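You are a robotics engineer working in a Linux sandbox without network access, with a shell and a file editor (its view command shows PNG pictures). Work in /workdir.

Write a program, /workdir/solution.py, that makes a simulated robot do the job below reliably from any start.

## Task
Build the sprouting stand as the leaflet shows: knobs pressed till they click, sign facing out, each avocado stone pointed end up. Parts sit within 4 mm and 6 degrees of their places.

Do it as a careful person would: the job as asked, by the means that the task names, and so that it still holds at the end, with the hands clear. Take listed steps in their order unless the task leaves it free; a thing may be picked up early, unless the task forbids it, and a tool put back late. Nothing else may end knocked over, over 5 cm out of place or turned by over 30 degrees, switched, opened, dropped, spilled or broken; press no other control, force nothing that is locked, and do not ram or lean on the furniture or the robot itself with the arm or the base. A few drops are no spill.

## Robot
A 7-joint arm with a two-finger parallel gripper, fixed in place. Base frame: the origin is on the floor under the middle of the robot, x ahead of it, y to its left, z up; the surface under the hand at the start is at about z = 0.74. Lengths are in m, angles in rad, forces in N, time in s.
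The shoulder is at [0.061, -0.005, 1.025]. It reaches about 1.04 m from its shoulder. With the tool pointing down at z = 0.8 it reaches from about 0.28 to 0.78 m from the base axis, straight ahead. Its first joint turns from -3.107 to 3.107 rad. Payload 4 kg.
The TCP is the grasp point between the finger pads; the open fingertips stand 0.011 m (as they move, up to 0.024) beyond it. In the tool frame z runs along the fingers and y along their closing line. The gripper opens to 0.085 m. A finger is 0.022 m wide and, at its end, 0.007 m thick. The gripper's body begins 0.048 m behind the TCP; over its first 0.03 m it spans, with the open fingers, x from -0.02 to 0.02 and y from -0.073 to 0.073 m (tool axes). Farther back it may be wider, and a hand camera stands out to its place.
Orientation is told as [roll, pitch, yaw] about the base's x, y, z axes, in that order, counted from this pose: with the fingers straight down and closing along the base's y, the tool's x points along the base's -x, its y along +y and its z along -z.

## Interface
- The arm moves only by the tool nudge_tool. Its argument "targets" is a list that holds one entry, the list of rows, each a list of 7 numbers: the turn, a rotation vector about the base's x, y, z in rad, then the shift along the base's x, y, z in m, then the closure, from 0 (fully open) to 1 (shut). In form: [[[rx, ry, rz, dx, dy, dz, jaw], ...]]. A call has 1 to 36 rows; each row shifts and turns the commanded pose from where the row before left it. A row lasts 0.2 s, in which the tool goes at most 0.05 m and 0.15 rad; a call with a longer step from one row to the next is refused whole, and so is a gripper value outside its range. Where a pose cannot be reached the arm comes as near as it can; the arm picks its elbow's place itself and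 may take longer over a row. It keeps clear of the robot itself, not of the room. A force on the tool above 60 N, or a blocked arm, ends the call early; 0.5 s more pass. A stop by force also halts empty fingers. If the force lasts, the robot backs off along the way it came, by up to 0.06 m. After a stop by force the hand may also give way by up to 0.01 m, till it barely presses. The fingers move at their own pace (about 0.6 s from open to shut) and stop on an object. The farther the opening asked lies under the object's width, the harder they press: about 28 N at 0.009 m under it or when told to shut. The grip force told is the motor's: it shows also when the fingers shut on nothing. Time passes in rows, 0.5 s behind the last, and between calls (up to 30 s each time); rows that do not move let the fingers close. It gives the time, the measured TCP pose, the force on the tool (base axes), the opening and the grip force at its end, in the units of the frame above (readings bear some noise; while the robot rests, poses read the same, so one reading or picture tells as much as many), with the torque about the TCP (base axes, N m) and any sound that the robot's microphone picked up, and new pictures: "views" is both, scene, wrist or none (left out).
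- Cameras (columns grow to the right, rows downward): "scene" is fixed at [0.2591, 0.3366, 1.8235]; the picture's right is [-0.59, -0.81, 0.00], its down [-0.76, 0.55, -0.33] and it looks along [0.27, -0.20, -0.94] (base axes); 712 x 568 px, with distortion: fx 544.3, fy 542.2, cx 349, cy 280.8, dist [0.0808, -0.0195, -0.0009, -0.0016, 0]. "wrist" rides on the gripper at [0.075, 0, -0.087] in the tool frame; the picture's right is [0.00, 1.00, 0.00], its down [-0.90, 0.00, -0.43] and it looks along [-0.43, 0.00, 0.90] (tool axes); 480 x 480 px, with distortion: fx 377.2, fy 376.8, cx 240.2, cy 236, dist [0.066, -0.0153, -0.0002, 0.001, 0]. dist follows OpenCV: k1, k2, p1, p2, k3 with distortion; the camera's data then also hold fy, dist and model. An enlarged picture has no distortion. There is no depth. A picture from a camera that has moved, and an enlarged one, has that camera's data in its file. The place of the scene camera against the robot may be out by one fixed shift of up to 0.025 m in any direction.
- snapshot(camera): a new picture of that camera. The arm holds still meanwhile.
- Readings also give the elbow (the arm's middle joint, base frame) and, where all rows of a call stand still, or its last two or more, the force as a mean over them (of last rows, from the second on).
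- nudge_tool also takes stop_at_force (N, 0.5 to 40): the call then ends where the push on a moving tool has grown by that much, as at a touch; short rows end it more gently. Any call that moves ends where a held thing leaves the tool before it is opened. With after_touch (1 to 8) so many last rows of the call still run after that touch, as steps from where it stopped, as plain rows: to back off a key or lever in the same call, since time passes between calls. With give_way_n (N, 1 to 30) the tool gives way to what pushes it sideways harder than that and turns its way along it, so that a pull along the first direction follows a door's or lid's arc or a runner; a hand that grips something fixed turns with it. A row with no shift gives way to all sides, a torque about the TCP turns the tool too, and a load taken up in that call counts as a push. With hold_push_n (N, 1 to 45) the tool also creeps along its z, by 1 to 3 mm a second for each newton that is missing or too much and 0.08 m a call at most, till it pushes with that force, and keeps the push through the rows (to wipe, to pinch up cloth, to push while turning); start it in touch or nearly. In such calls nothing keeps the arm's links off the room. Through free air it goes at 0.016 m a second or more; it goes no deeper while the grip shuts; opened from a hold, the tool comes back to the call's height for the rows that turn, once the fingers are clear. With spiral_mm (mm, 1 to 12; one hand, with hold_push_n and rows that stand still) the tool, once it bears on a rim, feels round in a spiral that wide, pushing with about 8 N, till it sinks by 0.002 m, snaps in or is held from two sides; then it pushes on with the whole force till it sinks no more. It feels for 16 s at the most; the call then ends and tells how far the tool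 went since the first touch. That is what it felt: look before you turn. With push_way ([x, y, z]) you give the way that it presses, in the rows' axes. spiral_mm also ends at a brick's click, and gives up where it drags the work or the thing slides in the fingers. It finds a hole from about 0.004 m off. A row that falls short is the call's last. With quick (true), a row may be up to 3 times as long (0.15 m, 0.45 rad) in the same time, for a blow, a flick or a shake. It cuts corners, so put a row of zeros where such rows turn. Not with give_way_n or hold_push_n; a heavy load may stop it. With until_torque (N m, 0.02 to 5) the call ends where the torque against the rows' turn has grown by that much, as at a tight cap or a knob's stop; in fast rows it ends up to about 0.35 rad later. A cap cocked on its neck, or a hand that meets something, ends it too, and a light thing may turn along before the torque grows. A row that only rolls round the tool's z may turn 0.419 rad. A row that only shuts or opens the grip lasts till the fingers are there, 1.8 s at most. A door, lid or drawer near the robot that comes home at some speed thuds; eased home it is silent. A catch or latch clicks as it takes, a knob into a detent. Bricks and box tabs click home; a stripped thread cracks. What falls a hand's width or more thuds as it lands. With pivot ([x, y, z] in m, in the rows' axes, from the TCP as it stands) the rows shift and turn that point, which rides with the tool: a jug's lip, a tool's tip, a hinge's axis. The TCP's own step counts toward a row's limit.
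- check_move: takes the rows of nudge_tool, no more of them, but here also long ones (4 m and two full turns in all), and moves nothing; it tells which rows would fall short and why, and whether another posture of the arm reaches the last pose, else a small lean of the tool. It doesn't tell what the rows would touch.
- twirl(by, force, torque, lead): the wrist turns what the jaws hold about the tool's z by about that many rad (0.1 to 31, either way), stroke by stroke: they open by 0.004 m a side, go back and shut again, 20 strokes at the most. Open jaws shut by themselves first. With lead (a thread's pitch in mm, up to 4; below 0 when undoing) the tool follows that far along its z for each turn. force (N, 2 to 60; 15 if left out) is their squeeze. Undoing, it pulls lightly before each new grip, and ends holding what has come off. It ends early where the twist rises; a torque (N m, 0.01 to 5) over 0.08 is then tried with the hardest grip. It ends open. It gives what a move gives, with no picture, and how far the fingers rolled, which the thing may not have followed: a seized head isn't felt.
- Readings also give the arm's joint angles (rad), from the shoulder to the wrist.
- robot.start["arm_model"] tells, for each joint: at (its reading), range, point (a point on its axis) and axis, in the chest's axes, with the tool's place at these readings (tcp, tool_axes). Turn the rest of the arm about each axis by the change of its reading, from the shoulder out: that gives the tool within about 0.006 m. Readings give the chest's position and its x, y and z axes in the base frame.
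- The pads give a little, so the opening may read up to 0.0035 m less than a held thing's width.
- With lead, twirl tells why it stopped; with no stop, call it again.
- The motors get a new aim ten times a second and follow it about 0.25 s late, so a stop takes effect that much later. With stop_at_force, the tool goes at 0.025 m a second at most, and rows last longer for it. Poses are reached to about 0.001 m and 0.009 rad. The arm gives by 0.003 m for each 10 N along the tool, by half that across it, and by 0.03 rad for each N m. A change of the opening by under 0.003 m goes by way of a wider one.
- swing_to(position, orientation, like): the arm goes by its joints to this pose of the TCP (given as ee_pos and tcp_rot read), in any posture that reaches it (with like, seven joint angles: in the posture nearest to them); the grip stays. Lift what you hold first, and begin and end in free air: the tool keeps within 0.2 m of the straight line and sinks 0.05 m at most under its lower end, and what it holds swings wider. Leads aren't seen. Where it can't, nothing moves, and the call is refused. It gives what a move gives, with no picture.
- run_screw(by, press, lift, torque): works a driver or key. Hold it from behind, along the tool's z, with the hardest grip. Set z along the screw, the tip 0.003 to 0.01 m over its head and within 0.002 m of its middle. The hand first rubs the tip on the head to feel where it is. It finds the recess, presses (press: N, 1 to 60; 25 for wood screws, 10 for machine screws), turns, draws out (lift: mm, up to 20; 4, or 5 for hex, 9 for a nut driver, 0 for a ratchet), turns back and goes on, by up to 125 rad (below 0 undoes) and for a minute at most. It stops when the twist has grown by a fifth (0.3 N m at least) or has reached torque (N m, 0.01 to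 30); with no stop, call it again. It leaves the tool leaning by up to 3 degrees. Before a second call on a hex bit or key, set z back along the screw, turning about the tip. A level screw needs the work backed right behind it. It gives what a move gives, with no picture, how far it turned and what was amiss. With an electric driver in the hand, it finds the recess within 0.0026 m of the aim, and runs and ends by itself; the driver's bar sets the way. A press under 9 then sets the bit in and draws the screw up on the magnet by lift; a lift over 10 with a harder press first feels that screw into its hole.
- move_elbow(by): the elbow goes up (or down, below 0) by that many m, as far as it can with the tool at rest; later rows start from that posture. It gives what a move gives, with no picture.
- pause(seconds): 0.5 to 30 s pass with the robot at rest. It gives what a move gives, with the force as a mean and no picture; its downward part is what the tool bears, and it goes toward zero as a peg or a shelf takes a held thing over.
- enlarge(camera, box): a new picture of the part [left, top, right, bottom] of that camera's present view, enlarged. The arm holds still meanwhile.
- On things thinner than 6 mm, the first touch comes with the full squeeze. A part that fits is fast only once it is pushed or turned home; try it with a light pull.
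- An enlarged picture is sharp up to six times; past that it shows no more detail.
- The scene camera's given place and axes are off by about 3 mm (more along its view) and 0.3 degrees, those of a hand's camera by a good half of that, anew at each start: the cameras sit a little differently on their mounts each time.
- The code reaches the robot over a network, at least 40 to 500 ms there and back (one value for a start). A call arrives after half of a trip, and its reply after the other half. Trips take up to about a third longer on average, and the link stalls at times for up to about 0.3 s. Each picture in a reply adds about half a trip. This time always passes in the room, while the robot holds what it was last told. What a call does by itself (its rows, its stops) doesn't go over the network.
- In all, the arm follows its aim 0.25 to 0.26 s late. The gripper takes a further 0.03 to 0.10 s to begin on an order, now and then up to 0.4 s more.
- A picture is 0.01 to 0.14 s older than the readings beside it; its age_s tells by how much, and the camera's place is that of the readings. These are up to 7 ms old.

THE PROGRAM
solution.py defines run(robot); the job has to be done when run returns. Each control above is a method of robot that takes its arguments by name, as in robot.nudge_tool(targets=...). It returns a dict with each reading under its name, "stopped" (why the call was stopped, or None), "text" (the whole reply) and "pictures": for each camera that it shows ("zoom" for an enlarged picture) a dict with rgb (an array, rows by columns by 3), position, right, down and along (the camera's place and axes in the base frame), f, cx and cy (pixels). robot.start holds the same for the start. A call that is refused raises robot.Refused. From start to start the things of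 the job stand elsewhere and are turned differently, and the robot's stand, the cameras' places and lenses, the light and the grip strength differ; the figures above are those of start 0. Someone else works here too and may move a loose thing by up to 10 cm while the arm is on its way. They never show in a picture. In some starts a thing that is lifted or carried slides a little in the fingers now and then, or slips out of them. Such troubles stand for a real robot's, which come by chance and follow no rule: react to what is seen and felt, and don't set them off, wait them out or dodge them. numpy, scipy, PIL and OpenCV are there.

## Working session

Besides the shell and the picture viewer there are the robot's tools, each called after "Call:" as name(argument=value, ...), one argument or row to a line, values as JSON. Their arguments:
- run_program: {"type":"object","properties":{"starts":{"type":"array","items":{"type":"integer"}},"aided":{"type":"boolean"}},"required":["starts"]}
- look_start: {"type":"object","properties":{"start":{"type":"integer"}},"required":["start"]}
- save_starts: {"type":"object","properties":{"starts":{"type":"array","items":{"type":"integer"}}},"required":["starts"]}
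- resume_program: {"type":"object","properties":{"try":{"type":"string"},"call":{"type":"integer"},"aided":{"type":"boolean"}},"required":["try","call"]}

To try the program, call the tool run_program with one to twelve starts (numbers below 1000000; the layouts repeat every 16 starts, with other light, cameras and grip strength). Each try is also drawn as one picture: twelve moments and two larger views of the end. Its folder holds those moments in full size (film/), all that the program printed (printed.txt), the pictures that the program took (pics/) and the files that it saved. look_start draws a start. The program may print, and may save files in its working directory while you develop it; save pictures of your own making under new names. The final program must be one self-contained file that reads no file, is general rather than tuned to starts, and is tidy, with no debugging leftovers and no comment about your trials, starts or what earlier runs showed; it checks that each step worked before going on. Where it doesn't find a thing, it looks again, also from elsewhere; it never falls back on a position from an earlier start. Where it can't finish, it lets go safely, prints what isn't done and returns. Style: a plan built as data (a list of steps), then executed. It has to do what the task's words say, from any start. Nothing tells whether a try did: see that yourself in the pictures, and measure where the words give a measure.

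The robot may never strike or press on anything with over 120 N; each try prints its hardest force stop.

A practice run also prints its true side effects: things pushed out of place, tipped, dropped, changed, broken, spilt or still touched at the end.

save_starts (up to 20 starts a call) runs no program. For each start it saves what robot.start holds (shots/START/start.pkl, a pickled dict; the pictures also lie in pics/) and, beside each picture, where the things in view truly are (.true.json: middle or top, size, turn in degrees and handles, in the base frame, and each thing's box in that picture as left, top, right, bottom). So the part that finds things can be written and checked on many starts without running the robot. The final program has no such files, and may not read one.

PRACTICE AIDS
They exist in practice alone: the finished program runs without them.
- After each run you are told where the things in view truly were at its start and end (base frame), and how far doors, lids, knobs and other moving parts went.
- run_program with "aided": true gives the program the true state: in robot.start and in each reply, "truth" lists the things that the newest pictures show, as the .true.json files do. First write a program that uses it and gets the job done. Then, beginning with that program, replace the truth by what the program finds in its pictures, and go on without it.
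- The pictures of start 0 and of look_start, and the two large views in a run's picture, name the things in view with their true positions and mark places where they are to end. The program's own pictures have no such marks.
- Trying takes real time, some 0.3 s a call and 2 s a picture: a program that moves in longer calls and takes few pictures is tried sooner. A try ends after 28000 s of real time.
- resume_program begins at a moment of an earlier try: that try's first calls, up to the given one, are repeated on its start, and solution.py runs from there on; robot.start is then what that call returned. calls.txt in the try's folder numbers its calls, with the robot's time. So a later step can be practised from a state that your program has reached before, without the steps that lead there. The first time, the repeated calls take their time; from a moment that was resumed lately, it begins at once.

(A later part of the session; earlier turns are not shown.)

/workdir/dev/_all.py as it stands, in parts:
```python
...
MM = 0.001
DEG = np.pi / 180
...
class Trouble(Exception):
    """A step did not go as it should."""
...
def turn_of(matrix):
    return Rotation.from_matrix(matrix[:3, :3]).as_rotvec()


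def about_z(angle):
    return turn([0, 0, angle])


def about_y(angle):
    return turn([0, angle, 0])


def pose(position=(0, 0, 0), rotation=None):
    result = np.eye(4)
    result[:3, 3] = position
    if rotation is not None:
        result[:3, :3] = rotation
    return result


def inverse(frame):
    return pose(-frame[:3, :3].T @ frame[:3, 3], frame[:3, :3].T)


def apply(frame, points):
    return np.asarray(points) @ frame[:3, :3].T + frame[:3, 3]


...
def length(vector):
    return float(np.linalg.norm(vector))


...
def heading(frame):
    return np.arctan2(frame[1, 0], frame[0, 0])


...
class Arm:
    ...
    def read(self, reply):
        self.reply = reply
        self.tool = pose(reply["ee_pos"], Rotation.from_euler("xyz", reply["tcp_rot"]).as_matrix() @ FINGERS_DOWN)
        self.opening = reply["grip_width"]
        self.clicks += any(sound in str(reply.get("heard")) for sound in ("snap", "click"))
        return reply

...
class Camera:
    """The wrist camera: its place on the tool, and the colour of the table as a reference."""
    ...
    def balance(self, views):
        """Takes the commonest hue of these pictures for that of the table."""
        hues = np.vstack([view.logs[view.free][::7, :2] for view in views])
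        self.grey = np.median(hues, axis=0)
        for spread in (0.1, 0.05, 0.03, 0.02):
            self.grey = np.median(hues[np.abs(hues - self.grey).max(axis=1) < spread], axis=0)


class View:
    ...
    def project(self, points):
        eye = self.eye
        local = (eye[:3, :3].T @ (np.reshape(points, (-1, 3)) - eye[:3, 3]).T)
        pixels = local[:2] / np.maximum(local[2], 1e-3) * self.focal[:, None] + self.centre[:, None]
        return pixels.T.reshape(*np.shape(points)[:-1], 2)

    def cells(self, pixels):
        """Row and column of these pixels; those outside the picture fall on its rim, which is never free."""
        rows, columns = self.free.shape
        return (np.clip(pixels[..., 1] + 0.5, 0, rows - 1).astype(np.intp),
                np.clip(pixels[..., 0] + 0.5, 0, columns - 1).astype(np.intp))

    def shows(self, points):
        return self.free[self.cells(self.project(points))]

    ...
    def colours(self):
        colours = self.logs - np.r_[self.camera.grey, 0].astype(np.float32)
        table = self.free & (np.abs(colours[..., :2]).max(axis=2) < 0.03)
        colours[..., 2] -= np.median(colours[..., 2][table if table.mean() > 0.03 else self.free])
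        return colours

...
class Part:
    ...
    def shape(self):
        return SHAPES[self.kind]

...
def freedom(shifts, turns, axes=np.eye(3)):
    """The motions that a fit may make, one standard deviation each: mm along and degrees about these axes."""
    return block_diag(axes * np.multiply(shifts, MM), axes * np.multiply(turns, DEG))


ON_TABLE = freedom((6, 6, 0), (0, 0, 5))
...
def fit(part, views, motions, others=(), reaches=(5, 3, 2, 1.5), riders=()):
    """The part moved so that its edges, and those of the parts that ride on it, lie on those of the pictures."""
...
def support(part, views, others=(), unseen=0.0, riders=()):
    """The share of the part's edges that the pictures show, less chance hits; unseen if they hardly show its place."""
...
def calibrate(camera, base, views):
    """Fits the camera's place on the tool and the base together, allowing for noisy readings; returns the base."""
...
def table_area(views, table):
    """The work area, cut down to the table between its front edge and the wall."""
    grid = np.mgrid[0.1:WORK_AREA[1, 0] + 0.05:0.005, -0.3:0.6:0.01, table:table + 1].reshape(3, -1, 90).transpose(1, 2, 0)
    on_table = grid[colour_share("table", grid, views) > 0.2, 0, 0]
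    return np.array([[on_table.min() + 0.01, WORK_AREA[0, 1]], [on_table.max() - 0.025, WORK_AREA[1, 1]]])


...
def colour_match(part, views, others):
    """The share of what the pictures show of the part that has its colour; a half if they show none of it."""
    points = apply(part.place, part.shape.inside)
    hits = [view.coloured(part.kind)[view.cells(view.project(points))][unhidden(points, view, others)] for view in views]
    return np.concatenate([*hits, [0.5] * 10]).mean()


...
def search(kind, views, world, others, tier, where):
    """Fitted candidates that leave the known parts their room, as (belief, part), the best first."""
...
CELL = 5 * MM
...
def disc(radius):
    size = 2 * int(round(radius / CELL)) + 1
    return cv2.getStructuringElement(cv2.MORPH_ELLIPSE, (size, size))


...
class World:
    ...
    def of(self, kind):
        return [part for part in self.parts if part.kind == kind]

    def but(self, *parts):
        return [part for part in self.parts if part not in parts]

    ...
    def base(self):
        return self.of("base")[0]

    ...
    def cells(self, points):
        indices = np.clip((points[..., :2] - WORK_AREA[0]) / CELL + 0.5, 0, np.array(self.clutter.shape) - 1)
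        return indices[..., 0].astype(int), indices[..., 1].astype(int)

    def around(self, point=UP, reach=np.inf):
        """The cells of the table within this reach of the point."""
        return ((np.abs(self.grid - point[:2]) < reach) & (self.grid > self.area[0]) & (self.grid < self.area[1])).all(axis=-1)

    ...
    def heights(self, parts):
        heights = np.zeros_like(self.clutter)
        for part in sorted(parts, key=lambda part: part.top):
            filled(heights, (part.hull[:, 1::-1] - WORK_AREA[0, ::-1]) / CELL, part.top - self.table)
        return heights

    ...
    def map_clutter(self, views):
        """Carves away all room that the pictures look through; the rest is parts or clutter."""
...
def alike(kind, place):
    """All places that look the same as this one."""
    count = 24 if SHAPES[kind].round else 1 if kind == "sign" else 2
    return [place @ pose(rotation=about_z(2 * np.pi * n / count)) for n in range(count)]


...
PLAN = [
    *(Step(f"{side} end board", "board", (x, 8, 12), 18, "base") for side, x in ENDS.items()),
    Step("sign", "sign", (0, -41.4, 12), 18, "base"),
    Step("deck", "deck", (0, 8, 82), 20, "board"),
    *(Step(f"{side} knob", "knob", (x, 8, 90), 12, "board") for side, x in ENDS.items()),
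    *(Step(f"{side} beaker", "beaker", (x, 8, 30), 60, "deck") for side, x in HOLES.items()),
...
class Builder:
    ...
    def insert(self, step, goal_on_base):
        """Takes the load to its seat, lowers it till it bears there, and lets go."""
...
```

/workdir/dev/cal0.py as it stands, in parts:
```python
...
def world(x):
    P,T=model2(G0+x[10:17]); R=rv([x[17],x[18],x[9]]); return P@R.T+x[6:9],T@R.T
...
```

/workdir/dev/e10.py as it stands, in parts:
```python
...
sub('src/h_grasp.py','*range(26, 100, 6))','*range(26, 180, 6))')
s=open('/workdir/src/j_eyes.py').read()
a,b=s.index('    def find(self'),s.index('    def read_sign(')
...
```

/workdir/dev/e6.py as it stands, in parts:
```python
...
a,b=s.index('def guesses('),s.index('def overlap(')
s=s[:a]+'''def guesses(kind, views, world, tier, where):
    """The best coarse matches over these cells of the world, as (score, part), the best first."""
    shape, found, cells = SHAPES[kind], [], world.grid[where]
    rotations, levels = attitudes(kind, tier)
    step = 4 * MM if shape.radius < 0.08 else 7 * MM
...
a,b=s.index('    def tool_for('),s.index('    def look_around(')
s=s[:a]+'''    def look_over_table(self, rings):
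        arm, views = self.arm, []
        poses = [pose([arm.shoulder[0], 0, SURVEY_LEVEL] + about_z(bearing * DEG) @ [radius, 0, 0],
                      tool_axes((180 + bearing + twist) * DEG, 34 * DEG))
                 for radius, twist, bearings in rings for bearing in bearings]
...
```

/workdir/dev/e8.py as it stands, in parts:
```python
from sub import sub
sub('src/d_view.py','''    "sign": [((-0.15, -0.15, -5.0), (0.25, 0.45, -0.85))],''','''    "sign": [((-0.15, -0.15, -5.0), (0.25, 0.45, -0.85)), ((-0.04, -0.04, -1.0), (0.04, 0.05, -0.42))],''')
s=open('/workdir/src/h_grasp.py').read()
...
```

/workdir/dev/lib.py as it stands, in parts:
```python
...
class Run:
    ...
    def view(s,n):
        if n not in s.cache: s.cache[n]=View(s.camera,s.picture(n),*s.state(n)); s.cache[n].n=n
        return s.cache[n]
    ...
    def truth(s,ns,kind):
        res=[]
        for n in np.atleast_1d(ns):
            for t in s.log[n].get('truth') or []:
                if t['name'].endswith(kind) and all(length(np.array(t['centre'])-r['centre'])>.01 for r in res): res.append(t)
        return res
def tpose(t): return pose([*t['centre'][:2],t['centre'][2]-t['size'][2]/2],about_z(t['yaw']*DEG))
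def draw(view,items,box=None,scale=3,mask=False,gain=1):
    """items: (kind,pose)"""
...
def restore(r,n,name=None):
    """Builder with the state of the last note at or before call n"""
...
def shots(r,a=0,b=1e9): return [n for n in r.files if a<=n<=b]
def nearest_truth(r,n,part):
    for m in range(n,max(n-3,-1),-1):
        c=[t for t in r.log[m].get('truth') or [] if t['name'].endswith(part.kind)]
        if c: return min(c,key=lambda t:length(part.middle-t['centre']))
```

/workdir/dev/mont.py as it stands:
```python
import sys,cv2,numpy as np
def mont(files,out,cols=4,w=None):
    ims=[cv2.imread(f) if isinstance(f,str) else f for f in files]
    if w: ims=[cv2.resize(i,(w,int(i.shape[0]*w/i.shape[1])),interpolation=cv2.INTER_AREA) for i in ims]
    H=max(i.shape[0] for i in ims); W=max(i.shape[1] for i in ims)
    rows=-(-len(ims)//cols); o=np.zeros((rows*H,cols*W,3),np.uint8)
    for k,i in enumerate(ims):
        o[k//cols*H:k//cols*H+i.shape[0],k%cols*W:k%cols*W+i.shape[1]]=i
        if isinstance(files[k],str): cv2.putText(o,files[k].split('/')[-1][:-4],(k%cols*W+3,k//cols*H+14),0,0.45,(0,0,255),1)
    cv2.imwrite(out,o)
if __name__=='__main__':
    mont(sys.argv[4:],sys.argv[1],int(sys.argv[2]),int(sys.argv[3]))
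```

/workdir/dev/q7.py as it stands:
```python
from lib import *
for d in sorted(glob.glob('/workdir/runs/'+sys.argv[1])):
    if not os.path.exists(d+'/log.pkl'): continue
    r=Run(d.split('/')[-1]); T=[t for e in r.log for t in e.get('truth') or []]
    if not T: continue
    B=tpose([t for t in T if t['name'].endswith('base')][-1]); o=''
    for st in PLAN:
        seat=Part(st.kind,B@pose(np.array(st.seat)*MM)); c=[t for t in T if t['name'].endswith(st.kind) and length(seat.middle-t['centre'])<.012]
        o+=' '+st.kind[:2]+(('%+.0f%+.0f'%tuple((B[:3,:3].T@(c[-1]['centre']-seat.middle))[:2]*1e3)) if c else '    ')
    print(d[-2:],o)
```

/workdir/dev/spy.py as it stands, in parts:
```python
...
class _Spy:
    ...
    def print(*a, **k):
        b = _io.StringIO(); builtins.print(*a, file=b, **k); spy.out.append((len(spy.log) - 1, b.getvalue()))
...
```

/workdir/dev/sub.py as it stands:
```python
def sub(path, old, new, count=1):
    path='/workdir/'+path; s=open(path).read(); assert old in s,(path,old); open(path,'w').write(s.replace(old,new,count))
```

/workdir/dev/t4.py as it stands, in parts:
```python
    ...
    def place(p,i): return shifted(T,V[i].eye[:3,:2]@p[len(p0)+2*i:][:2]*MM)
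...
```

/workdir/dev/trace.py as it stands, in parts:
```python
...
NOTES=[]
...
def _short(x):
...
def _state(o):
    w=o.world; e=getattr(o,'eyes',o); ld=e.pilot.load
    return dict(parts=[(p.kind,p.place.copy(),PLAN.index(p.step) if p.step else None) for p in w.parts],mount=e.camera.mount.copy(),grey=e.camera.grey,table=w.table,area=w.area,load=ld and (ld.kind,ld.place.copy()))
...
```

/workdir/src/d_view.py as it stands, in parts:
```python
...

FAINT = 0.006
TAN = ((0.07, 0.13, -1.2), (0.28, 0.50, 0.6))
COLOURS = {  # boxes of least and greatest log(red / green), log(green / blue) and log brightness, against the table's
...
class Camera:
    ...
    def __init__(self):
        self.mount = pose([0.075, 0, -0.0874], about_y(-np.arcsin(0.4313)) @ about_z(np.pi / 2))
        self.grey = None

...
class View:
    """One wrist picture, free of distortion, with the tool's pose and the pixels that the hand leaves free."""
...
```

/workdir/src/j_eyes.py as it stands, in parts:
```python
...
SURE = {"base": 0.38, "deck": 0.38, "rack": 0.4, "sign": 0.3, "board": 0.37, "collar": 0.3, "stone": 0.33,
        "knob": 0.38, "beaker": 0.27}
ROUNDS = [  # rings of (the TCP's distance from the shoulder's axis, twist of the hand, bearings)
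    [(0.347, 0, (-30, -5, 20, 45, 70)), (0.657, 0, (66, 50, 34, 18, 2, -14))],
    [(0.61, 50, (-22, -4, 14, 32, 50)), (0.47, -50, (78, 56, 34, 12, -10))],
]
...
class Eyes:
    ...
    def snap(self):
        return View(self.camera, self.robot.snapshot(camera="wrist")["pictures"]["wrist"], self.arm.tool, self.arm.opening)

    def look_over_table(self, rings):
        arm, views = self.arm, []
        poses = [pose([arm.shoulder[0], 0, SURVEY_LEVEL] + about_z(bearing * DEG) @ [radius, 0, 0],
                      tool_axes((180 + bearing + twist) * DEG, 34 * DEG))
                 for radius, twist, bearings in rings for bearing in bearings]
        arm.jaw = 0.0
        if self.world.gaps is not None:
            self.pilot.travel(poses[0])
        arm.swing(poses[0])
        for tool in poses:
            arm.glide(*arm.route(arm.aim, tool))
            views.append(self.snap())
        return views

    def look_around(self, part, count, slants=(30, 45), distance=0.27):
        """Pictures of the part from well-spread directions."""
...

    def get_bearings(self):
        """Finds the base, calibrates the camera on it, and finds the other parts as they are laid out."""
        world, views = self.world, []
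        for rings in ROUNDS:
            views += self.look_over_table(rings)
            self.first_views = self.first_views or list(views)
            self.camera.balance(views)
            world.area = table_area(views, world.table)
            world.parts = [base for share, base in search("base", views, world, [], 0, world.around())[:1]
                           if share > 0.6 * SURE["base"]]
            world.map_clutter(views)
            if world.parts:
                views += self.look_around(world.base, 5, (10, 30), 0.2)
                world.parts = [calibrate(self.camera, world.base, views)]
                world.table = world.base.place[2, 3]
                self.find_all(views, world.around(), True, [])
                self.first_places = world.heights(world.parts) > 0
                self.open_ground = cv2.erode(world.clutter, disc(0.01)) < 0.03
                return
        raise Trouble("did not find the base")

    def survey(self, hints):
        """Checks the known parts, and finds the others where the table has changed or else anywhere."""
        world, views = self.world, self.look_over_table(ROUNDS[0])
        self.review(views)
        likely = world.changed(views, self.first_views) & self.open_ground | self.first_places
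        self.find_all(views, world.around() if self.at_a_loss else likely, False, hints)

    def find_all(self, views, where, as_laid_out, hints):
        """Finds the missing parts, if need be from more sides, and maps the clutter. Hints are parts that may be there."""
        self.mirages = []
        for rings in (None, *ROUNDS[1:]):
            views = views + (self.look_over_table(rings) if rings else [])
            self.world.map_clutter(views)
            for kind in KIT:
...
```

```bash
cd /workdir/dev; export OMP_NUM_THREADS=1 OPENBLAS_NUM_THREADS=1; python rep.py '019*' | cut -c1-1500; python q7.py '019*'
```

```text
== 019_start53 t2190 cpu534 [39] examine deck(693.9,194.6,759.4 y88.6 t0.3) True [54] examine collar(537.8,-79.1,749.6 y0.0 t0.0) True [58] examine beaker(493.5,77.1,785.6 y0.0 t0.0) True
  lboa[62] 1.3/10 <<[79] the base is not where it was>> DOWN SLID[-0.2 -0.   0. ]0.1s0.24 | lboa[116] 1.2/20 SLID[0.5 0.  0.1]-0.1s0.46. | sig[157] 0.7/-15 SLID[-0.6 -2.  -0.6]-0.1s0.61. | dec[184] 2.4/-5r-8x0 SLID[ 1.9 -2.6 -0.5]-0.4s0.63. | lkno[211] 0.7/-5 SLID[0.6 0.3 8.9]0.0s0.21. | rkno[235] 0.9/-5 SLID[-0.3 -1.6 -0. ]-0.0s0.28. | mbea[253] 0.1/0 SLID[ 0.7 -1.8 -1.6]-0.2s0.24.. | lbea[277] 0.1/0 SLID[-0.7 -2.4  0.3]-0.5s0.38. | rbea[297] 0.2/0 SLID[ 0.3 -2.1 -0.3]0.1s0.28. | mcol[318] 0.0/0 SLID[ 0.4 -2.6 -1.5]-0.0s0.61. | lcol[340] 0.0/0 SLID[ 0.8 -2.6 -1.7]-0.0s0.62. | rcol[365] 0.0/0 SLID[ 0.6 -2.6 -1.9]-0.1s0.62. | msto[386] 2.0/0. t1.5 | lsto[411] 2.1/0 SLID[-0.4 -1.8  0.2]-0.0s0.23. t4.0 | rsto[437] 2.7/20 SLID[-0.1 -0.3  6.9]-0.0s0.18. t1.3 t5.5 t2.6 t1.0 | msto[472] 2.3/0 SLID[-0.   0.3  3.9]-0.0s0.18 SLID[-0.2  0.   0.1]-0.0s0.13. SLID[-0.2  0.   0.2]-0.0s0.14. t8.0 | msto[502] 2.3/0. t4.1 t4.6 t7.1 t4.6 | rsto[532] 2.3/0 SLID[-0.3 -0.1  7.7]-0.0s0.16.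 t10.3 | rsto[559] 2.3/10 SLID[ 2.  -1.6  0.7]0.0s0.28.. t1.2 t1.8 t6.5 t1.2 | msto[599] 2.4/-5 SLID[ 0.1 -0.1  0.2]0.0s0.16 SLID[-3.1 -1.9  1.8]-0.0s0.31.. t4.9 t12.9 t6.4 t4.9 | lsto[635] 2.4/10 SLID[ 0.5 -0.4 -4. ]-0.0s0.31. t13.7 | lsto[665] 2.5/0 SLID[0. 0. 6.]0.0s0.20. t1.0 | rsto[690] 2.2/0 SLID[-0.2 -0.1  0.7]-0.0s0.17. t5.6 t6.1 t5.9 t6.8 | msto[727] 2.3/0 <<[735] the stone is not where it was>> EX EX EX EX EX EX EX | msto[844] <<[844] a stone is nowhere to be seen>> EX EX | msto[886] <<[891] the stone is
  truth:  middle beaker:2.9mm/0deg left beaker:4.1mm/0deg right beaker:3.7mm/0deg middle collar:2.9mm/0deg left collar:5.4mm/0deg right collar:3.7mm/0deg middle stone:2.9mm/5deg left stone:5.4mm/3deg right sto
== 019_start54 t925 cpu102 [39] examine deck(685.0,156.5,757.6 y92.9 t0.4) True
  mcol[251] 0.0/0 | mcol[257] 0.0/0.
  truth:  middle stone:1.1mm/2deg
== 019_start55 t96 cpu31
  
  truth:  left end boa:MISSING right end bo:MISSING sign:MISSING deck:MISSING left knob:MISSING right knob:MISSING middle beake:MISSING left beaker:MISSING right beaker:MISSING middle colla:MISSING left collar
== 019_start56 t1097 cpu186 [43] examine deck(714.1,238.9,752.7 y80.9 t6.9) True
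  dec[131] 5.6/0r-16x-36 SLID[-0.4  0.2 -2.1]0.3s0.66. | rbea[242] 0.1/0 SLID[0.  0.1 2.3]0.2s0.47. | lcol[290] 0.1/5 SLID[0.2 0.1 0. ]-0.0s0.17. | msto[335] 2.6/0. t3.2 | rsto[384] 3.2/0. t4.2 t2.2 t2.4 t5.4 | rsto[424] 2.0/0. t4.1 t6.3 t4.0 t4.4 | msto[470] 2.1/0. t6.8 | msto[498] 2.2/0. t3.3 t3.4 t2.6 t1.4
  truth:  middle stone:2.3mm/2deg right stone:1.2mm/3deg
53  bo+1-1 bo+1-1 si+0+1 de+2-1 kn+2-0 kn+2-1 be+3-1 be+4-2 be+4-1 co+3-1 co+4-3 co+3-2 st+3-1 st+4-3 st+2-1
54  bo-0+1 bo+1-1 si-0+1 de+0+0 kn-0+1 kn+1-1 be+0+1 be-1+0 be-1-0 co+0+1 co+0-1 co-1-1 st+0+1 st+0-1 st-1-1
55  bo     bo     si     de     kn     kn     be     be     be     co     co     co     st     st     st    
56  bo-0-0 bo-0+0 si-0-1 de-0-0 kn-0-0 kn-0+0 be-0-2 be-1-0 be-0+0 co-1-2 co-1+1 co-0+0 st-1-2 st-1+1 st-1+0
```

```bash
cd /workdir && cut -c1-200 runs/019_start55/out.txt | tail -20; python dev/calls.py 019_start55 28 49 | cut -c1-200; echo; grep -v "   support" runs/019_start53/out.txt | head -50 | cut -c1-200
```

```text
[24]    search base 0 0.20@519,296,755t0 9.8s
[47]    search base 0 0.21@522,295,755t0 12.9s
[47] Giving up: did not find the base
[47] free_hand 
[49] Not done: left end board, right end board, sign, deck, left knob, right knob, middle beaker, left beaker, right beaker, middle collar, left collar, right collar, middle stone, left stone, right s
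28 nudge3 t54 [ 630.1 -228.  1074.9] F[-0.3  0.4  1.1] w85.5  
29 snaps
30 nudge8 t56 [ 673.4  -43.8 1075.4] F[ 0.7 -0.4 -0.7] w85.5  
31 snaps
32 nudge8 t58 [ 656.9  147.8 1074.9] F[-1.  -0.1 -0.1] w85.5  
33 snaps
34 nudge8 t61 [ 581.8  322.5 1073. ] F[-0.3 -0.9 -0.6] w85.5  
35 snaps
36 nudge8 t63 [ 459.9  466.7 1076.5] F[-0.3 -0.4  0.6] w85.5  
37 snaps
38 nudge13 t69 [ 164.1  459.  1077.8] F[ 0.4  0.5 -0.2] w85.5  
39 snaps
40 nudge8 t71 [ 329.5  390.8 1074.1] F[-0.4 -0.1  0.2] w85.5  
41 snaps
42 nudge8 t74 [ 451.7  261.2 1076.5] F[-0.2  0.5 -0.3] w85.5  
43 snaps
44 nudge8 t76 [ 528.3   96.4 1077.7] F[ 0.8  1.4 -0.8] w85.5  
45 snaps
46 nudge8 t78 [ 527.7  -82.  1076.8] F[ 0.2 -0.4 -0.2] w85.5  
47 snaps
     > search base 0 0.21@522,295,755t0 12.9s
     > Giving up: did not find the base
     > free_hand
48 nudge1 t96 [ 527.4  -81.9 1080.8] F[ 0.2  0.  -0.4] w85.5  
49 nudge2 t96 [ 527.4  -81.9 1080.9] F[-0.3  0.2 -0.1] w85.5  
     > Not done: left end board, right end board, sign, deck, left knob, right knob, middle beaker, left beaker, right beaker, middle collar, left collar, ri

[23]    search base 0 0.44@469,234,755t0 8.5s
[39] find_all [v3 v5 v7..] # True []
[39]    search deck 0 0.54@694,195,759t0 0.20@703,196,747t2 0.10@721,270,752t2 0.09@735,188,757t3 4.9s
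[39] examine deck(693.9,194.6,759.4 y88.6 t0.3) True
[45]    search rack 0 0.44@563,540,748t0 8.5s
[45]    search sign 0 0.31@516,558,774t0 0.20@562,-351,774t0 0.12@951,-259,774t0 0.10@543,-362,774t0 0.08@951,-242,774t0 1.4s
[45] examine sign(515.9,557.8,773.6 y-111.6 t0.0) True
[54]   read_sign sign(515.8,558.0,773.6 y-111.4 t0.0) [v50 v54] -> 0.59  0.0s
[54]    search board 0 0.52@611,520,790t0 0.48@564,539,790t0 6.0s
[54]    search collar 0 0.34@726,-146,750t0 0.32@646,-28,750t0 0.25@538,-79,750t0 0.15@868,-316,750t0 0.15@895,-286,750t0 1.6s
[54] examine collar(537.8,-79.1,749.6 y0.0 t0.0) True
[58]    search stone 0 0.57@706,453,765t0 0.55@481,414,769t0 0.51@547,415,769t0 0.23@775,141,767t0 0.07@773,33,763t0 1.7s
[58]    search knob 0 0.53@460,7,750t0 0.51@382,-111,750t0 0.25@624,-409,750t0 0.08@596,-387,750t0 0.07@610,-399,750t0 0.7s
[58]    search beaker 0 0.44@548,11,786t0 0.35@378,64,786t0 0.26@494,77,786t0 0.20@559,-330,786t0 0.17@629,-336,786t0 2.5s
[58] examine beaker(493.5,77.1,785.6 y0.0 t0.0) True
[62]    search beaker 0 0.35@491,76,786t0 0.07@524,45,786t0 0.7s
[62]    search beaker 1 0.40@491,76,787t0 0.10@524,93,775t90 3.5s
[62]    search beaker 2 0.40@491,76,787t0 8.5s
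[62] work_on left end board
[62] pick_up Move(1.3 board(564.0,539.0,789.6 y-20.8 t0.0) w9.8 lean10)
[66]   relocate board(564.0,539.0,789.6 y-20.8 t0.0) [v66] [] -> True board(563.9,537.9,789.6 y-21.8 t0.0) 0.1s
[72] insert left end board [-120.    8.   12.]
[75]   load board(583.8,259.2,836.6 y-164.6 t0.3) shift [ 0.5  0.2 -0.5] turn [ 0.   0.  -0.2] support 0.22
[75]   relocate base(468.3,235.5,754.6 y-165.1 t0.0) [v75] [board(583.8,259.2,836.6 y-164.6 t0.3)] -> False  0.4s
[77]   load board(582.4,259.3,915.0 y-164.4 t0.4) shift [ 0.4 -0.  -0.3] turn [ 0.  -0.2 -0.1] support 0.21
[77]   relocate base(468.3,235.5,754.6 y-165.1 t0.0) [v77] [board(582.4,259.3,915.0 y-164.4 t0.4)] -> False  0.3s
[79]   load board(583.1,258.3,1012.2 y-164.2 t0.5) shift [ 0.2  0.1 -0.2] turn [ 0.  -0.1 -0.3] support 0.25
[79]   relocate base(468.3,235.5,754.6 y-165.1 t0.0) [v79] [board(583.1,258.3,1012.2 y-164.2 t0.5)] -> False  0.3s
[79] left end board: the base is not where it was
[79] free_hand 
[79] set_down [563.9 537.9 744.6]
[82]   load board(563.8,538.3,822.9 y159.9 t0.0) shift [-0.2 -0.   0. ] turn [ 0.2  0.1 -1.3] support 0.24
[90] survey [board(586.4,258.6,796.6 y-165.1 t0.0) board(586.4,258.6,805.6 y-165.1 t0.0) board(586.4,258.6,814.6 y-165.1 t0.0)..]
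[116] review [v95 v97 v99..]
[116]    search base 0 0.48@469,290,755t0 6.4s
[116]   relocate base(468.3,235.5,754.6 y-165.1 t0.0) [v95 v97 v99..] -> True base(469.1,289.4,754.6 y-159.0 t0.0) 8.8s
[116] find_all [v95 v97 v99..] # False [board(586.4,258.6,796.6 y-165.1 t0.0) board(586.4,258.6,805.6 y-165.1 t0.0) board(586.4,258.6,814.6 y-165.1 t0.0)..]
[116] work_on left end board
[116] pick_up Move(1.2 board(562.2,539.3,789.6 y159.9 t0.1) w55.8 lean20)
[120]    search board 0 0.33@604,433,790t0 0.22@513,441,790t0 0.06@568,538,790t0 1.0s
[120]   relocate board(562.2,539.3,789.6 y159.9 t0.1) [v120] [] -> True board(564.3,539.8,789.6 y161.8 t0.1) 1.3s
[126] insert left end board [-120.    8.   12.]
[129]   load board(584.6,324.9,831.5 y-161.9 t0.2) shift [0.5 0.  0.1] turn [-0.9 -0.1  2.4] support 0.46
[129]   relocate base(469.1,289.4,754.6 y-159.0 t0.0) [v129] [board(584.6,324.9,831.5 y-161.9 t0.2)] -> True base(469.6,289.6,754.6 y-159.1 t0.0) 0.3s
[129]   aim_at left end board [584.6 325.  751.6] v129 -> [584.6 325.  751.6]  0.0s
[135]   inspect board(584.6,324.0,796.6 y-159.1 t0.1) left end board -> None board(584.5,324.9,796.4 y-159.8 t0.1) 0.1s
[135] work_on right end board
[135] pick_up Move(0.9 board(608.9,521.0,789.6 y-21.2 t0.0) w9.8 lean15)
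[139]   relocate board(608.9,521.0,789.6 y-21.2 t0.0) [v139] [] -> True board(607.6,519.8,789.6 y-21.3 t0.0) 0.1s
[147] insert right end board [120.   8.  12.]
```

```bash
cd /workdir/dev && export OMP_NUM_THREADS=1 OPENBLAS_NUM_THREADS=1; cat > t32.py <<'E'
from lib import *
rows=[]
r=Run('019_start55'); V=[r.view(n) for n in shots(r,0,24)]; r.camera.balance(V); print(r.camera.grey)
B=Part('base',tpose(r.truth(range(25),'base')[0])); S=[v for v in V if v.shows(apply(B.place,B.shape.inside)).mean()>.3]
F=fit(B,S,ON_TABLE,(),(7,5,3,2,1.5)); print(F.middle-B.middle,support(F,S),colour_match(F,S,()))
for v in S:
    c=v.colours[v.cells(v.project(apply(B.place,B.shape.inside)))][v.shows(apply(B.place,B.shape.inside))]; print(v.n,np.percentile(c,[10,50,90],axis=0).T.round(2).tolist(),round(support(F,[v]),2))
rows.append(np.hstack([draw(v,[('base',F.place)],(0,0,480,480),1) for v in (S*3)[:3]]))
r=Run('019_start53'); b=restore(r,39,'find_all'); print(apply(inverse(Camera().mount),r.camera.mount[:3,3])*1e3,turn_of(inverse(Camera().mount)@r.camera.mount)/DEG)
C=[r.view(n) for n in shots(r,24,39)]; print([round(support(b.world.base,[v]),2) for v in C],[(t['centre'],t['yaw']) for v in C for t in r.truth([v.n],'base')],b.world.base.middle*1e3,heading(b.world.base.place)/DEG)
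rows.append(np.hstack([draw(v,[('base',b.world.base.place)],(0,0,480,480),1) for v in C[:3]]))
cv2.imwrite('o.png',np.vstack(rows))
E
rm -f o.png; timeout 570 python -u t32.py
```

```text
[-0.03  0.04]
[-0.  0.  0.] 0.21142812072903086 0.9537815126050421
7 [[0.26, 0.3, 0.32], [0.27, 0.36, 0.42], [-0.09, -0.02, 0.06]] 0.27
9 [[0.27, 0.3, 0.31], [0.31, 0.37, 0.42], [-0.14, -0.07, -0.0]] 0.16
16 [[0.23, 0.24, 0.27], [0.2, 0.24, 0.28], [-0.35, 0.14, 0.17]] 0.24
18 [[0.23, 0.24, 0.26], [0.2, 0.24, 0.27], [0.04, 0.1, 0.15]] 0.13
20 [[0.24, 0.25, 0.27], [0.24, 0.26, 0.3], [-0.29, 0.06, 0.12]] 0.29
[-1.01 -0.9  -2.79] [-0.08 -0.07 -0.1 ]
[np.float64(0.48), np.float64(0.02), np.float64(0.03), np.float64(0.02), np.float64(0.04)] [([0.469, 0.234, 0.755], -165.0), ([0.47, 0.287, 0.755], -159.0), ([0.47, 0.287, 0.755], -159.0), ([0.47, 0.287, 0.755], -159.0), ([0.47, 0.287, 0.755], -159.0)] [468.34 235.47 754.61] -165.081103973529
```

View /workdir/dev/o.png

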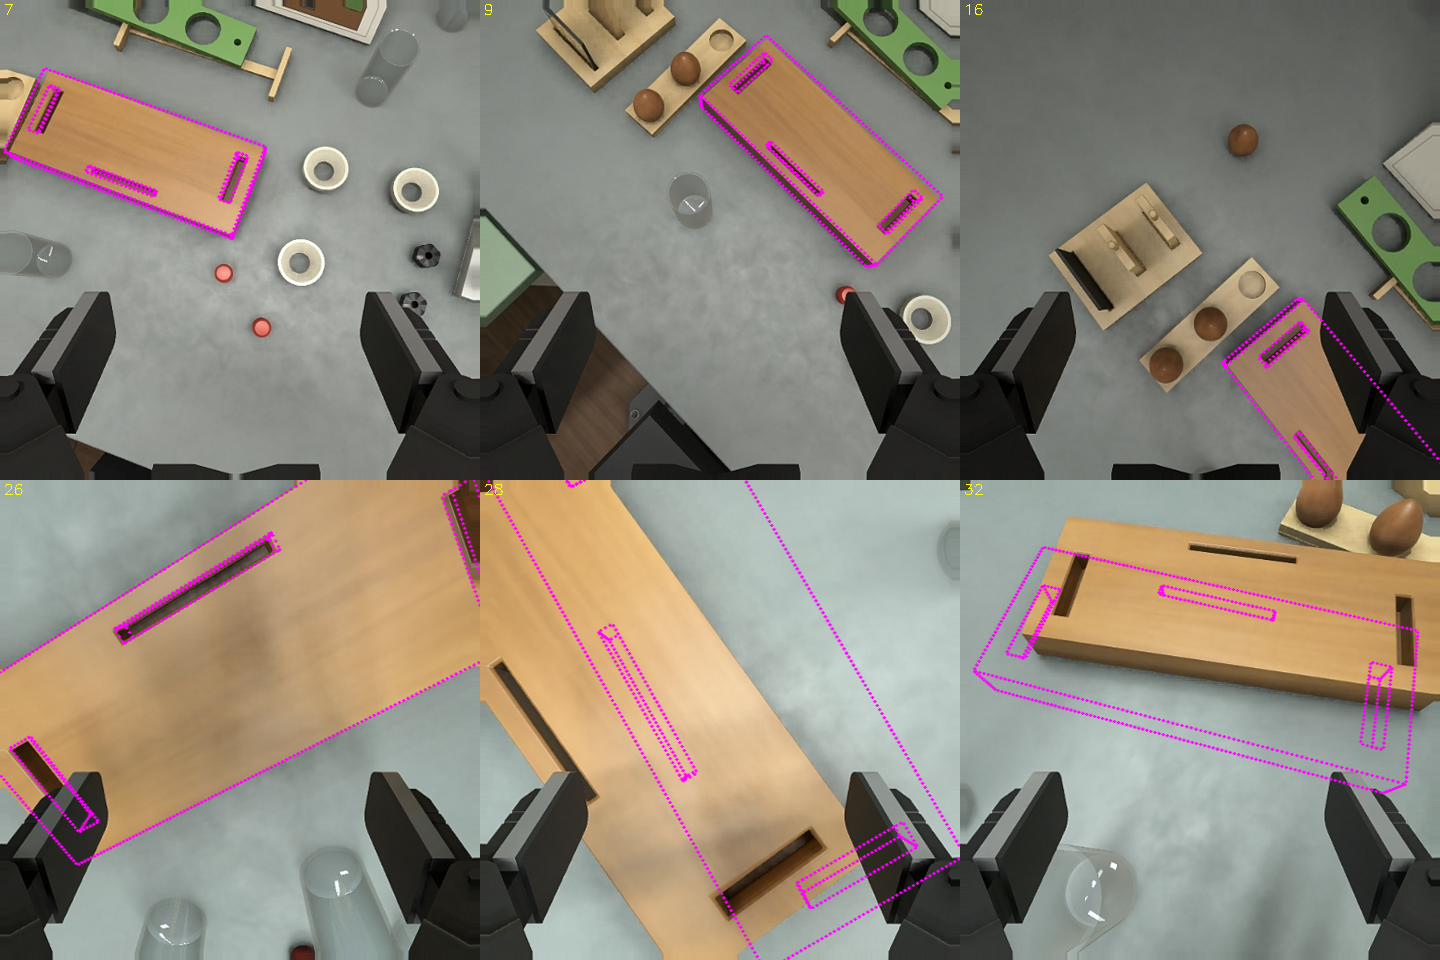

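```bash
cd /workdir/dev && export OMP_NUM_THREADS=1 OPENBLAS_NUM_THREADS=1; cat > q10.py <<'E'
# true tilt of each stone: before the grasp, in the hand, seated; and as measured
from lib import *
import re
for d in sorted(sum([glob.glob('/workdir/runs/'+p) for p in sys.argv[1:]],[])):
    if not os.path.exists(d+'/log.pkl'): continue
    r=Run(d.split('/')[-1]); o=[]
    for n,t in r.out:
        if t.startswith('  relocate stone') or t.startswith('  load stone') or t.startswith('  inspect stone'):
            m=re.findall(r'stone\(([-\d.]+),([-\d.]+),([-\d.]+) y\S+ t([\d.]+)\)',t)[-1]; p=Part('stone',pose(np.array(m[:3],float)*MM-[0,0,.023])); x=nearest_truth(r,n,p)
            tt=x['tilt'] if x and length(p.middle-x['centre'])<.015 else '?'
            o.append({'r':f'| {tt}','l':f'h{tt}','i':f's{tt}({m[3]})'}[t[2]])
    if o: print(d[-11:],' '.join(o))
E
timeout 500 python q10.py '014*' '015*' '017*' '019*'
cat > t33.py <<'E'
# per-view support of the base in the calibration pictures
from lib import *
for d in sorted(sum([glob.glob('/workdir/runs/'+p) for p in sys.argv[1:]],[])):
    if not os.path.exists(d+'/log.pkl'): continue
    r=Run(d.split('/')[-1]); n=[x[1] for x in r.notes if x[0]=='find_all']
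    if not n: continue
    b=restore(r,n[0],'find_all'); V=[r.view(k) for k in shots(r,0,n[0])][-5:]; B=b.world.base; F=Part('base',B.place@pose(rotation=about_z(np.pi)))
    print(d[-11:],np.array([support(B,[v]) for v in V]),'flipped %.2f'%support(F,V),apply(inverse(Camera().mount),r.camera.mount[:3,3])*1e3,turn_of(inverse(Camera().mount)@r.camera.mount)/DEG)
E
timeout 300 python t33.py '015*' '017*' '018*' '019*'
```

```text
014_start28 | 0 h0 s0(2.2) | 0 h0 s0(2.5) | 0 h1 s1(0.6) s0(2.5) s0(1.3) s1(2.1) s0(1.3) s0(1.5) s1(2.0)
014_start29 | 0 h2 s2(1.7) | 2 h3 s3(3.8) | 3 h2 s2(3.8) | 2 h4 s4(4.0) | 4 h3 s3(4.3) | 3 h4 s4(3.6) | 0 h1 s1(3.6) | 0 h1 s1(2.2) s4(4.0) s1(1.3) s1(2.3)
015_start35 | 0 h1 s2(2.5) | 0 h3 s3(2.6) | 0 h1 s1(2.1) s2(0.3) s3(3.4) s1(1.2) s2(0.6) s3(3.8) s1(1.3) s2(0.9) s3(4.0) s1(1.1)
015_start37 | 0 h0 h1 h1 h1 h1
015_start39 | 0 h0 s0(1.8) | 0 h2 s2(1.6) | 2 h1 s1(0.2) s1(3.0) | 0 h1 s1(1.5) | 0 h0 s0(1.4) | 0 h1 s0(3.7) s1(1.9) s1(2.9) s0(3.1)
015_start41 | 0 h2 s2(3.0) | 0 h0 s1(1.0) | 0 h1 s2(1.1) s2(1.7) s1(1.7) s2(1.7) s2(2.3) s1(1.7) s2(1.2) s2(1.7) s1(0.6) s2(1.9)
015_start43 | 0 h1 s1(1.2) | 1 h2 s2(4.7) | 2 h4 s4(1.6) s4(6.1) | 4 h4 s4(0.5) | 0 h0 s0(3.0) | 0 h3 s4(4.5) | 0 h1 s1(2.6) s4(1.5) s4(2.9) s1(2.8)
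017_start45 | 0 | 0 h1 s1(2.7) | 0 h0 s0(2.4) | 0 h0 s0(0.9) s1(1.3) s0(0.6) s0(0.1)
019_start53 | 0 h1 s1(1.5) | 0 h2 s2(4.0) | 0 h1 s2(1.3) s1(5.5) s2(2.6) s2(1.0) | 1 h6 h6 h6 s7(8.0) | 7 h3 s4(4.1) s2(4.6) s2(7.1) s4(4.6) | 2 h6 s10(10.3) | 10 h1 h1 h1 s0(1.2) s2(1.8) s4(6.5) s0(1.2) | 4 h5 h5 h5 s5(4.9) s2(12.9) s0(6.4) s5(4.9) | 2 | 2 | 2 h14 s15(13.7) | 15 h3 s3(1.0) | 0 h8 s7(5.6) s5(6.1) s3(5.9) s7(6.8) | 5 | 5 | 5
019_start54 | 0 h2 s2(1.8) | 0 h0 s0(1.3) | 0 h1 s1(1.2) s2(3.0) s0(1.9) s1(1.0)
019_start56 | 0 h1 s1(3.2) | 0 h1 s1(2.7) | 0 h3 s3(4.2) s1(2.2) s1(2.4) s3(5.4) | 3 h3 s3(4.1) s1(6.3) s1(4.0) s3(4.4) | 1 h7 s5(6.8) | 5 h1 s2(3.3) s1(3.4) s3(2.6) s2(1.4)
017_start45 [0.61 0.47 0.59 0.49 0.47] flipped 0.46 [-0.01 -0.37 -1.  ] [ 0.23  0.01 -0.09]
017_start46 [0.51 0.54 0.52 0.39 0.5 ] flipped 0.43 [ 1.06 -1.98 -0.22] [-0.15  0.02 -0.05]
017_start47 [0.5  0.49 0.45 0.48 0.47] flipped 0.40 [-0.34  1.02 -2.48] [-0.04  0.14  0.14]
017_start48 [0.51 0.51 0.54 0.31 0.49] flipped 0.40 [ 0.63  0.62 -1.22] [ 0.07  0.19 -0.06]
018_start49 [0.58 0.54 0.6  0.42 0.53] flipped 0.41 [-0.83 -0.82 -1.76] [ 0.21  0.03 -0.12]
018_start50 [0.52 0.53 0.47 0.49 0.62] flipped 0.42 [-0.41 -0.12 -2.57] [ 0.06  0.1  -0.03]
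018_start51 [0.58 0.53 0.42 0.53 0.52] flipped 0.41 [ 0.07 -0.4  -2.62] [ 0.17 -0.03  0.17]
018_start52 [0.62 0.58 0.52 0.59 0.48] flipped 0.44 [-0.04 -0.54  0.66] [-0.18  0.01 -0.24]
019_start53 [0.48 0.02 0.03 0.02 0.04] flipped 0.07 [-1.01 -0.9  -2.79] [-0.08 -0.07 -0.1 ]
019_start54 [0.58 0.49 0.45 0.53 0.39] flipped 0.40 [ 0.12 -0.11 -1.79] [ 0.17  0.09 -0.01]
019_start56 [0.41 0.6  0.52 0.42 0.58] flipped 0.43 [1.9  0.77 1.38] [-0.09  0.1  -0.04]
```

```bash
cd /workdir/dev && export OMP_NUM_THREADS=1 OPENBLAS_NUM_THREADS=1; ls ../runs/*/pics/*zoom*.json | wc -l; cat $(ls ../runs/*/pics/*zoom*.json | tail -1); echo; ls ../runs/*/pics/*zoom*.json | cut -d/ -f3 | uniq -c; cat > t34.py <<'E'
from lib import *
import re
def cases(pats):
  for d in sorted(sum([glob.glob('/workdir/runs/'+p) for p in pats],[])):
    if not os.path.exists(d+'/log.pkl'): continue
    r=Run(d.split('/')[-1]); prev=0
    for note in r.notes:
        if note[0]=='inspect' and note[3].startswith('stone') and '[' not in note[3]:
            n=note[1]; b=restore(r,n,'inspect'); 
            b=restore(type('R',(),dict(notes=[note],log=r.log,camera=r.camera,state=r.state))(),n)
            m=re.search(r'stone\(([-\d.]+),([-\d.]+),([-\d.]+)',note[3]); p=min(b.world.of('stone'),key=lambda p:length(p.middle-np.array(m.groups(),float)*MM))
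            ns=shots(r,n+1)[:2]; V=[r.view(k) for k in ns]; t=nearest_truth(r,ns[-1],p)
            yield d[-7:],p,V,b.world.but(p),t
if __name__=='__main__':
    ims=[]
    for name,p,V,O,t in list(cases(['019_start56','019_start54']))[:9]:
        q=fit(p,V,freedom((2,2,2),(8,8,.1)),O)
        if t['tilt']<=1 and len(ims)<8: ims+=[cv2.resize(draw(v,[('stone',q.place)],None,5),(400,400)) for v in V]
    cv2.imwrite('o.png',np.vstack([np.hstack(ims[:4]),np.hstack(ims[4:8])]))
E
rm -f o.png; timeout 300 python t34.py
```

```text
52
{"position": [0.5924, 0.2318, 1.1463], "right": [0.7633, 0.6459, 0.005], "down": [0.5558, -0.6606, 0.5046], "along": [0.3293, -0.3824, -0.8633], "f": 635.0, "cx": 240.5, "cy": 320.2, "age_s": 0.023}
      9 002_start0
      8 003_start14
     15 004_start14
      8 007_start14
     12 011_start19
```

View /workdir/dev/o.png

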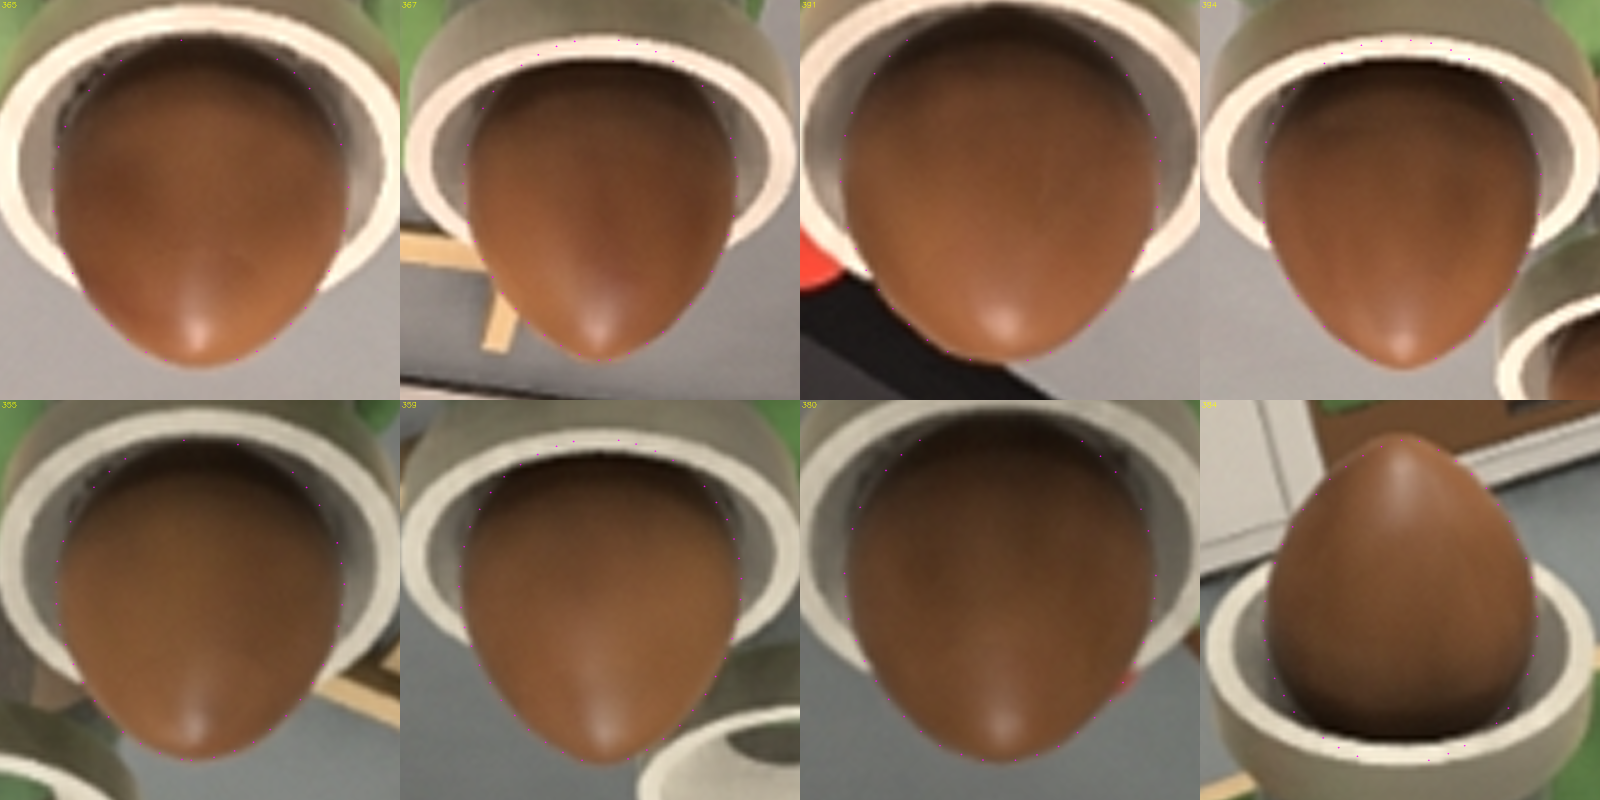

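```bash
cd /workdir && cat > /tmp/e7.py <<'E'
import sys; sys.path.insert(0,'/workdir/dev')
from sub import sub
s=open('/workdir/src/j_eyes.py').read()
a=s.index('    def get_bearings(self):'); b=s.index('    def survey(self, hints):')
s=s[:a]+'''    def get_bearings(self):
        """Finds the base, calibrates the camera on it, and finds the other parts as they are laid out."""
        world = self.world
        for count in (1, 1, 2, 2):
            views = [view for rings in ROUNDS[:count] for view in self.look_over_table(rings)]
            self.camera.balance(views)
            world.area = table_area(views, world.table)
            world.parts = [base for _, base in search("base", views, world, [], 0, world.around())[:1]]
            world.map_clutter(views)
            close = self.look_around(world.base, 5, (10, 30), 0.2) if world.parts else []
            if close and self.calibrate_on_base(views, close):
                self.first_views = views
                self.find_all(views + close, world.around(), True, [])
                self.first_places = world.heights(world.parts) > 0
                self.open_ground = cv2.erode(world.clutter, disc(0.01)) < 0.03
                return
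        raise Trouble("did not find the base")

    def calibrate_on_base(self, views, close):
        """Returns whether the base, the one way round or the other, fits the survey and each close picture."""
        trials = []
        for place in alike("base", self.world.base.place):
            self.camera.mount = NOMINAL_MOUNT
            base = calibrate(self.camera, Part("base", place), views + close)
            shares = [support(base, group, unseen=0.3) for group in (views, *([view] for view in close))]
            trials.append((np.mean(shares), min(shares), base, self.camera.mount))
        _, least, base, mount = max(trials, key=lambda trial: trial[0])
        good = least > 0.55 * SURE["base"]
        self.camera.mount = mount if good else NOMINAL_MOUNT
        if good:
            self.world.parts, self.world.table = [base], base.place[2, 3]
        return good

'''+s[b:]
open('/workdir/src/j_eyes.py','w').write(s)
sub('src/d_view.py','''        self.mount = pose([0.075, 0, -0.0874], about_y(-np.arcsin(0.4313)) @ about_z(np.pi / 2))
''','''        self.mount = NOMINAL_MOUNT
''')
sub('src/d_view.py','FAINT = 0.006\n','NOMINAL_MOUNT = pose([0.075, 0, -0.0874], about_y(-np.arcsin(0.4313)) @ about_z(np.pi / 2))\nFAINT = 0.006\n')
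sub('src/j_eyes.py','''    def look_over_table(self, rings):''','''    def close_up(self, part, view):
        """An enlarged picture of the part, from where this view was taken."""
        pixels = view.project(part.hull)
        middle, half = (pixels.min(axis=0) + pixels.max(axis=0)) / 2, 0.6 * np.ptp(pixels, axis=0).max()
        box = np.clip([*(middle - half), *(middle + half)], 0, len(view.free))
        picture = self.robot.enlarge(camera="wrist", box=box.round().astype(int).tolist())["pictures"]["zoom"]
        return View(self.camera, picture, view.tool, self.arm.opening)

    def look_over_table(self, rings):''')
E
python /tmp/e7.py; cd dev; export OMP_NUM_THREADS=1 OPENBLAS_NUM_THREADS=1; cat > mkresume.py <<'E'
# python mkresume.py RUN CALL body.py : a dev program that restores the state of RUN at CALL and runs body(b)
from lib import *
import base64,subprocess
pat,n,body=sys.argv[1],int(sys.argv[2]),sys.argv[3]
r=Run(pat); note=[x for x in r.notes if x[1]<=n][-1]; b=restore(r,n); w=b.world
s=([x[1] for x in r.notes if x[0]=='survey' and x[1]<n] or [0])[-1]; b0=restore(r,[x[1] for x in r.notes if x[0]=='work_on' and x[1]>s][0],'work_on'); b0.world.map_clutter([r.view(k) for k in shots(r,s)[:11]])
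st=dict(note[2],start={k:r.log[0][k] for k in ('arm_model','chest position')},clutter=b0.world.clutter.astype(np.float16),bare=b0.world.bare)
import zlib
blob=base64.b64encode(zlib.compress(pickle.dumps(st))).decode()
open('/workdir/dev/_resume.py','w').write(f'''
import base64,pickle as _pk,zlib
_ST=_pk.loads(zlib.decompress(base64.b64decode({blob!r})))
'''+open(body).read()+'''
def run(robot):
    robot.start.update(_ST['start']); b=Builder(robot); w=b.world; w.table,w.area=_ST['table'],_ST['area']
    w.parts=[Part(k,p.copy(),None if i is None else PLAN[i]) for k,p,i in _ST['parts']]
    b.eyes.camera.mount,b.eyes.camera.grey=_ST['mount'],_ST['grey']; w.clutter,w.bare=_ST['clutter'].astype(np.float32),_ST['bare']
    room = np.arange(CELL / 2, 0.36, CELL) > w.clutter[..., None]
    w.gaps = (ndimage.distance_transform_edt(room) - ndimage.distance_transform_edt(~room) + ~room - 0.5) * CELL
    b.eyes.at_a_loss=False
    body(b)
''')
subprocess.run(['/workdir/dev/mk.sh','dev/_resume.py']+sys.argv[4:])
E
cat > body_zoom.py <<'E'
def body(b):
    e=b.eyes; snap=e.snap
    for st in b.world.of('stone'):
        def both():
            v=snap(); e.close_up(st,v); return v
        e.snap=both; NOTES.append(('zoomset',len(SPY.log)-1,_state(b),_short(st)))
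        e.look_around(st,6,(55,65),0.22)
E
tail -3 ../runs/019_start56/calls.txt; python mkresume.py 019_start56 540 body_zoom.py
```

```text
540 1080.0 s snapshot
541 1095.9 s nudge_tool
542 1097.3 s nudge_tool
1922 solution.py
```

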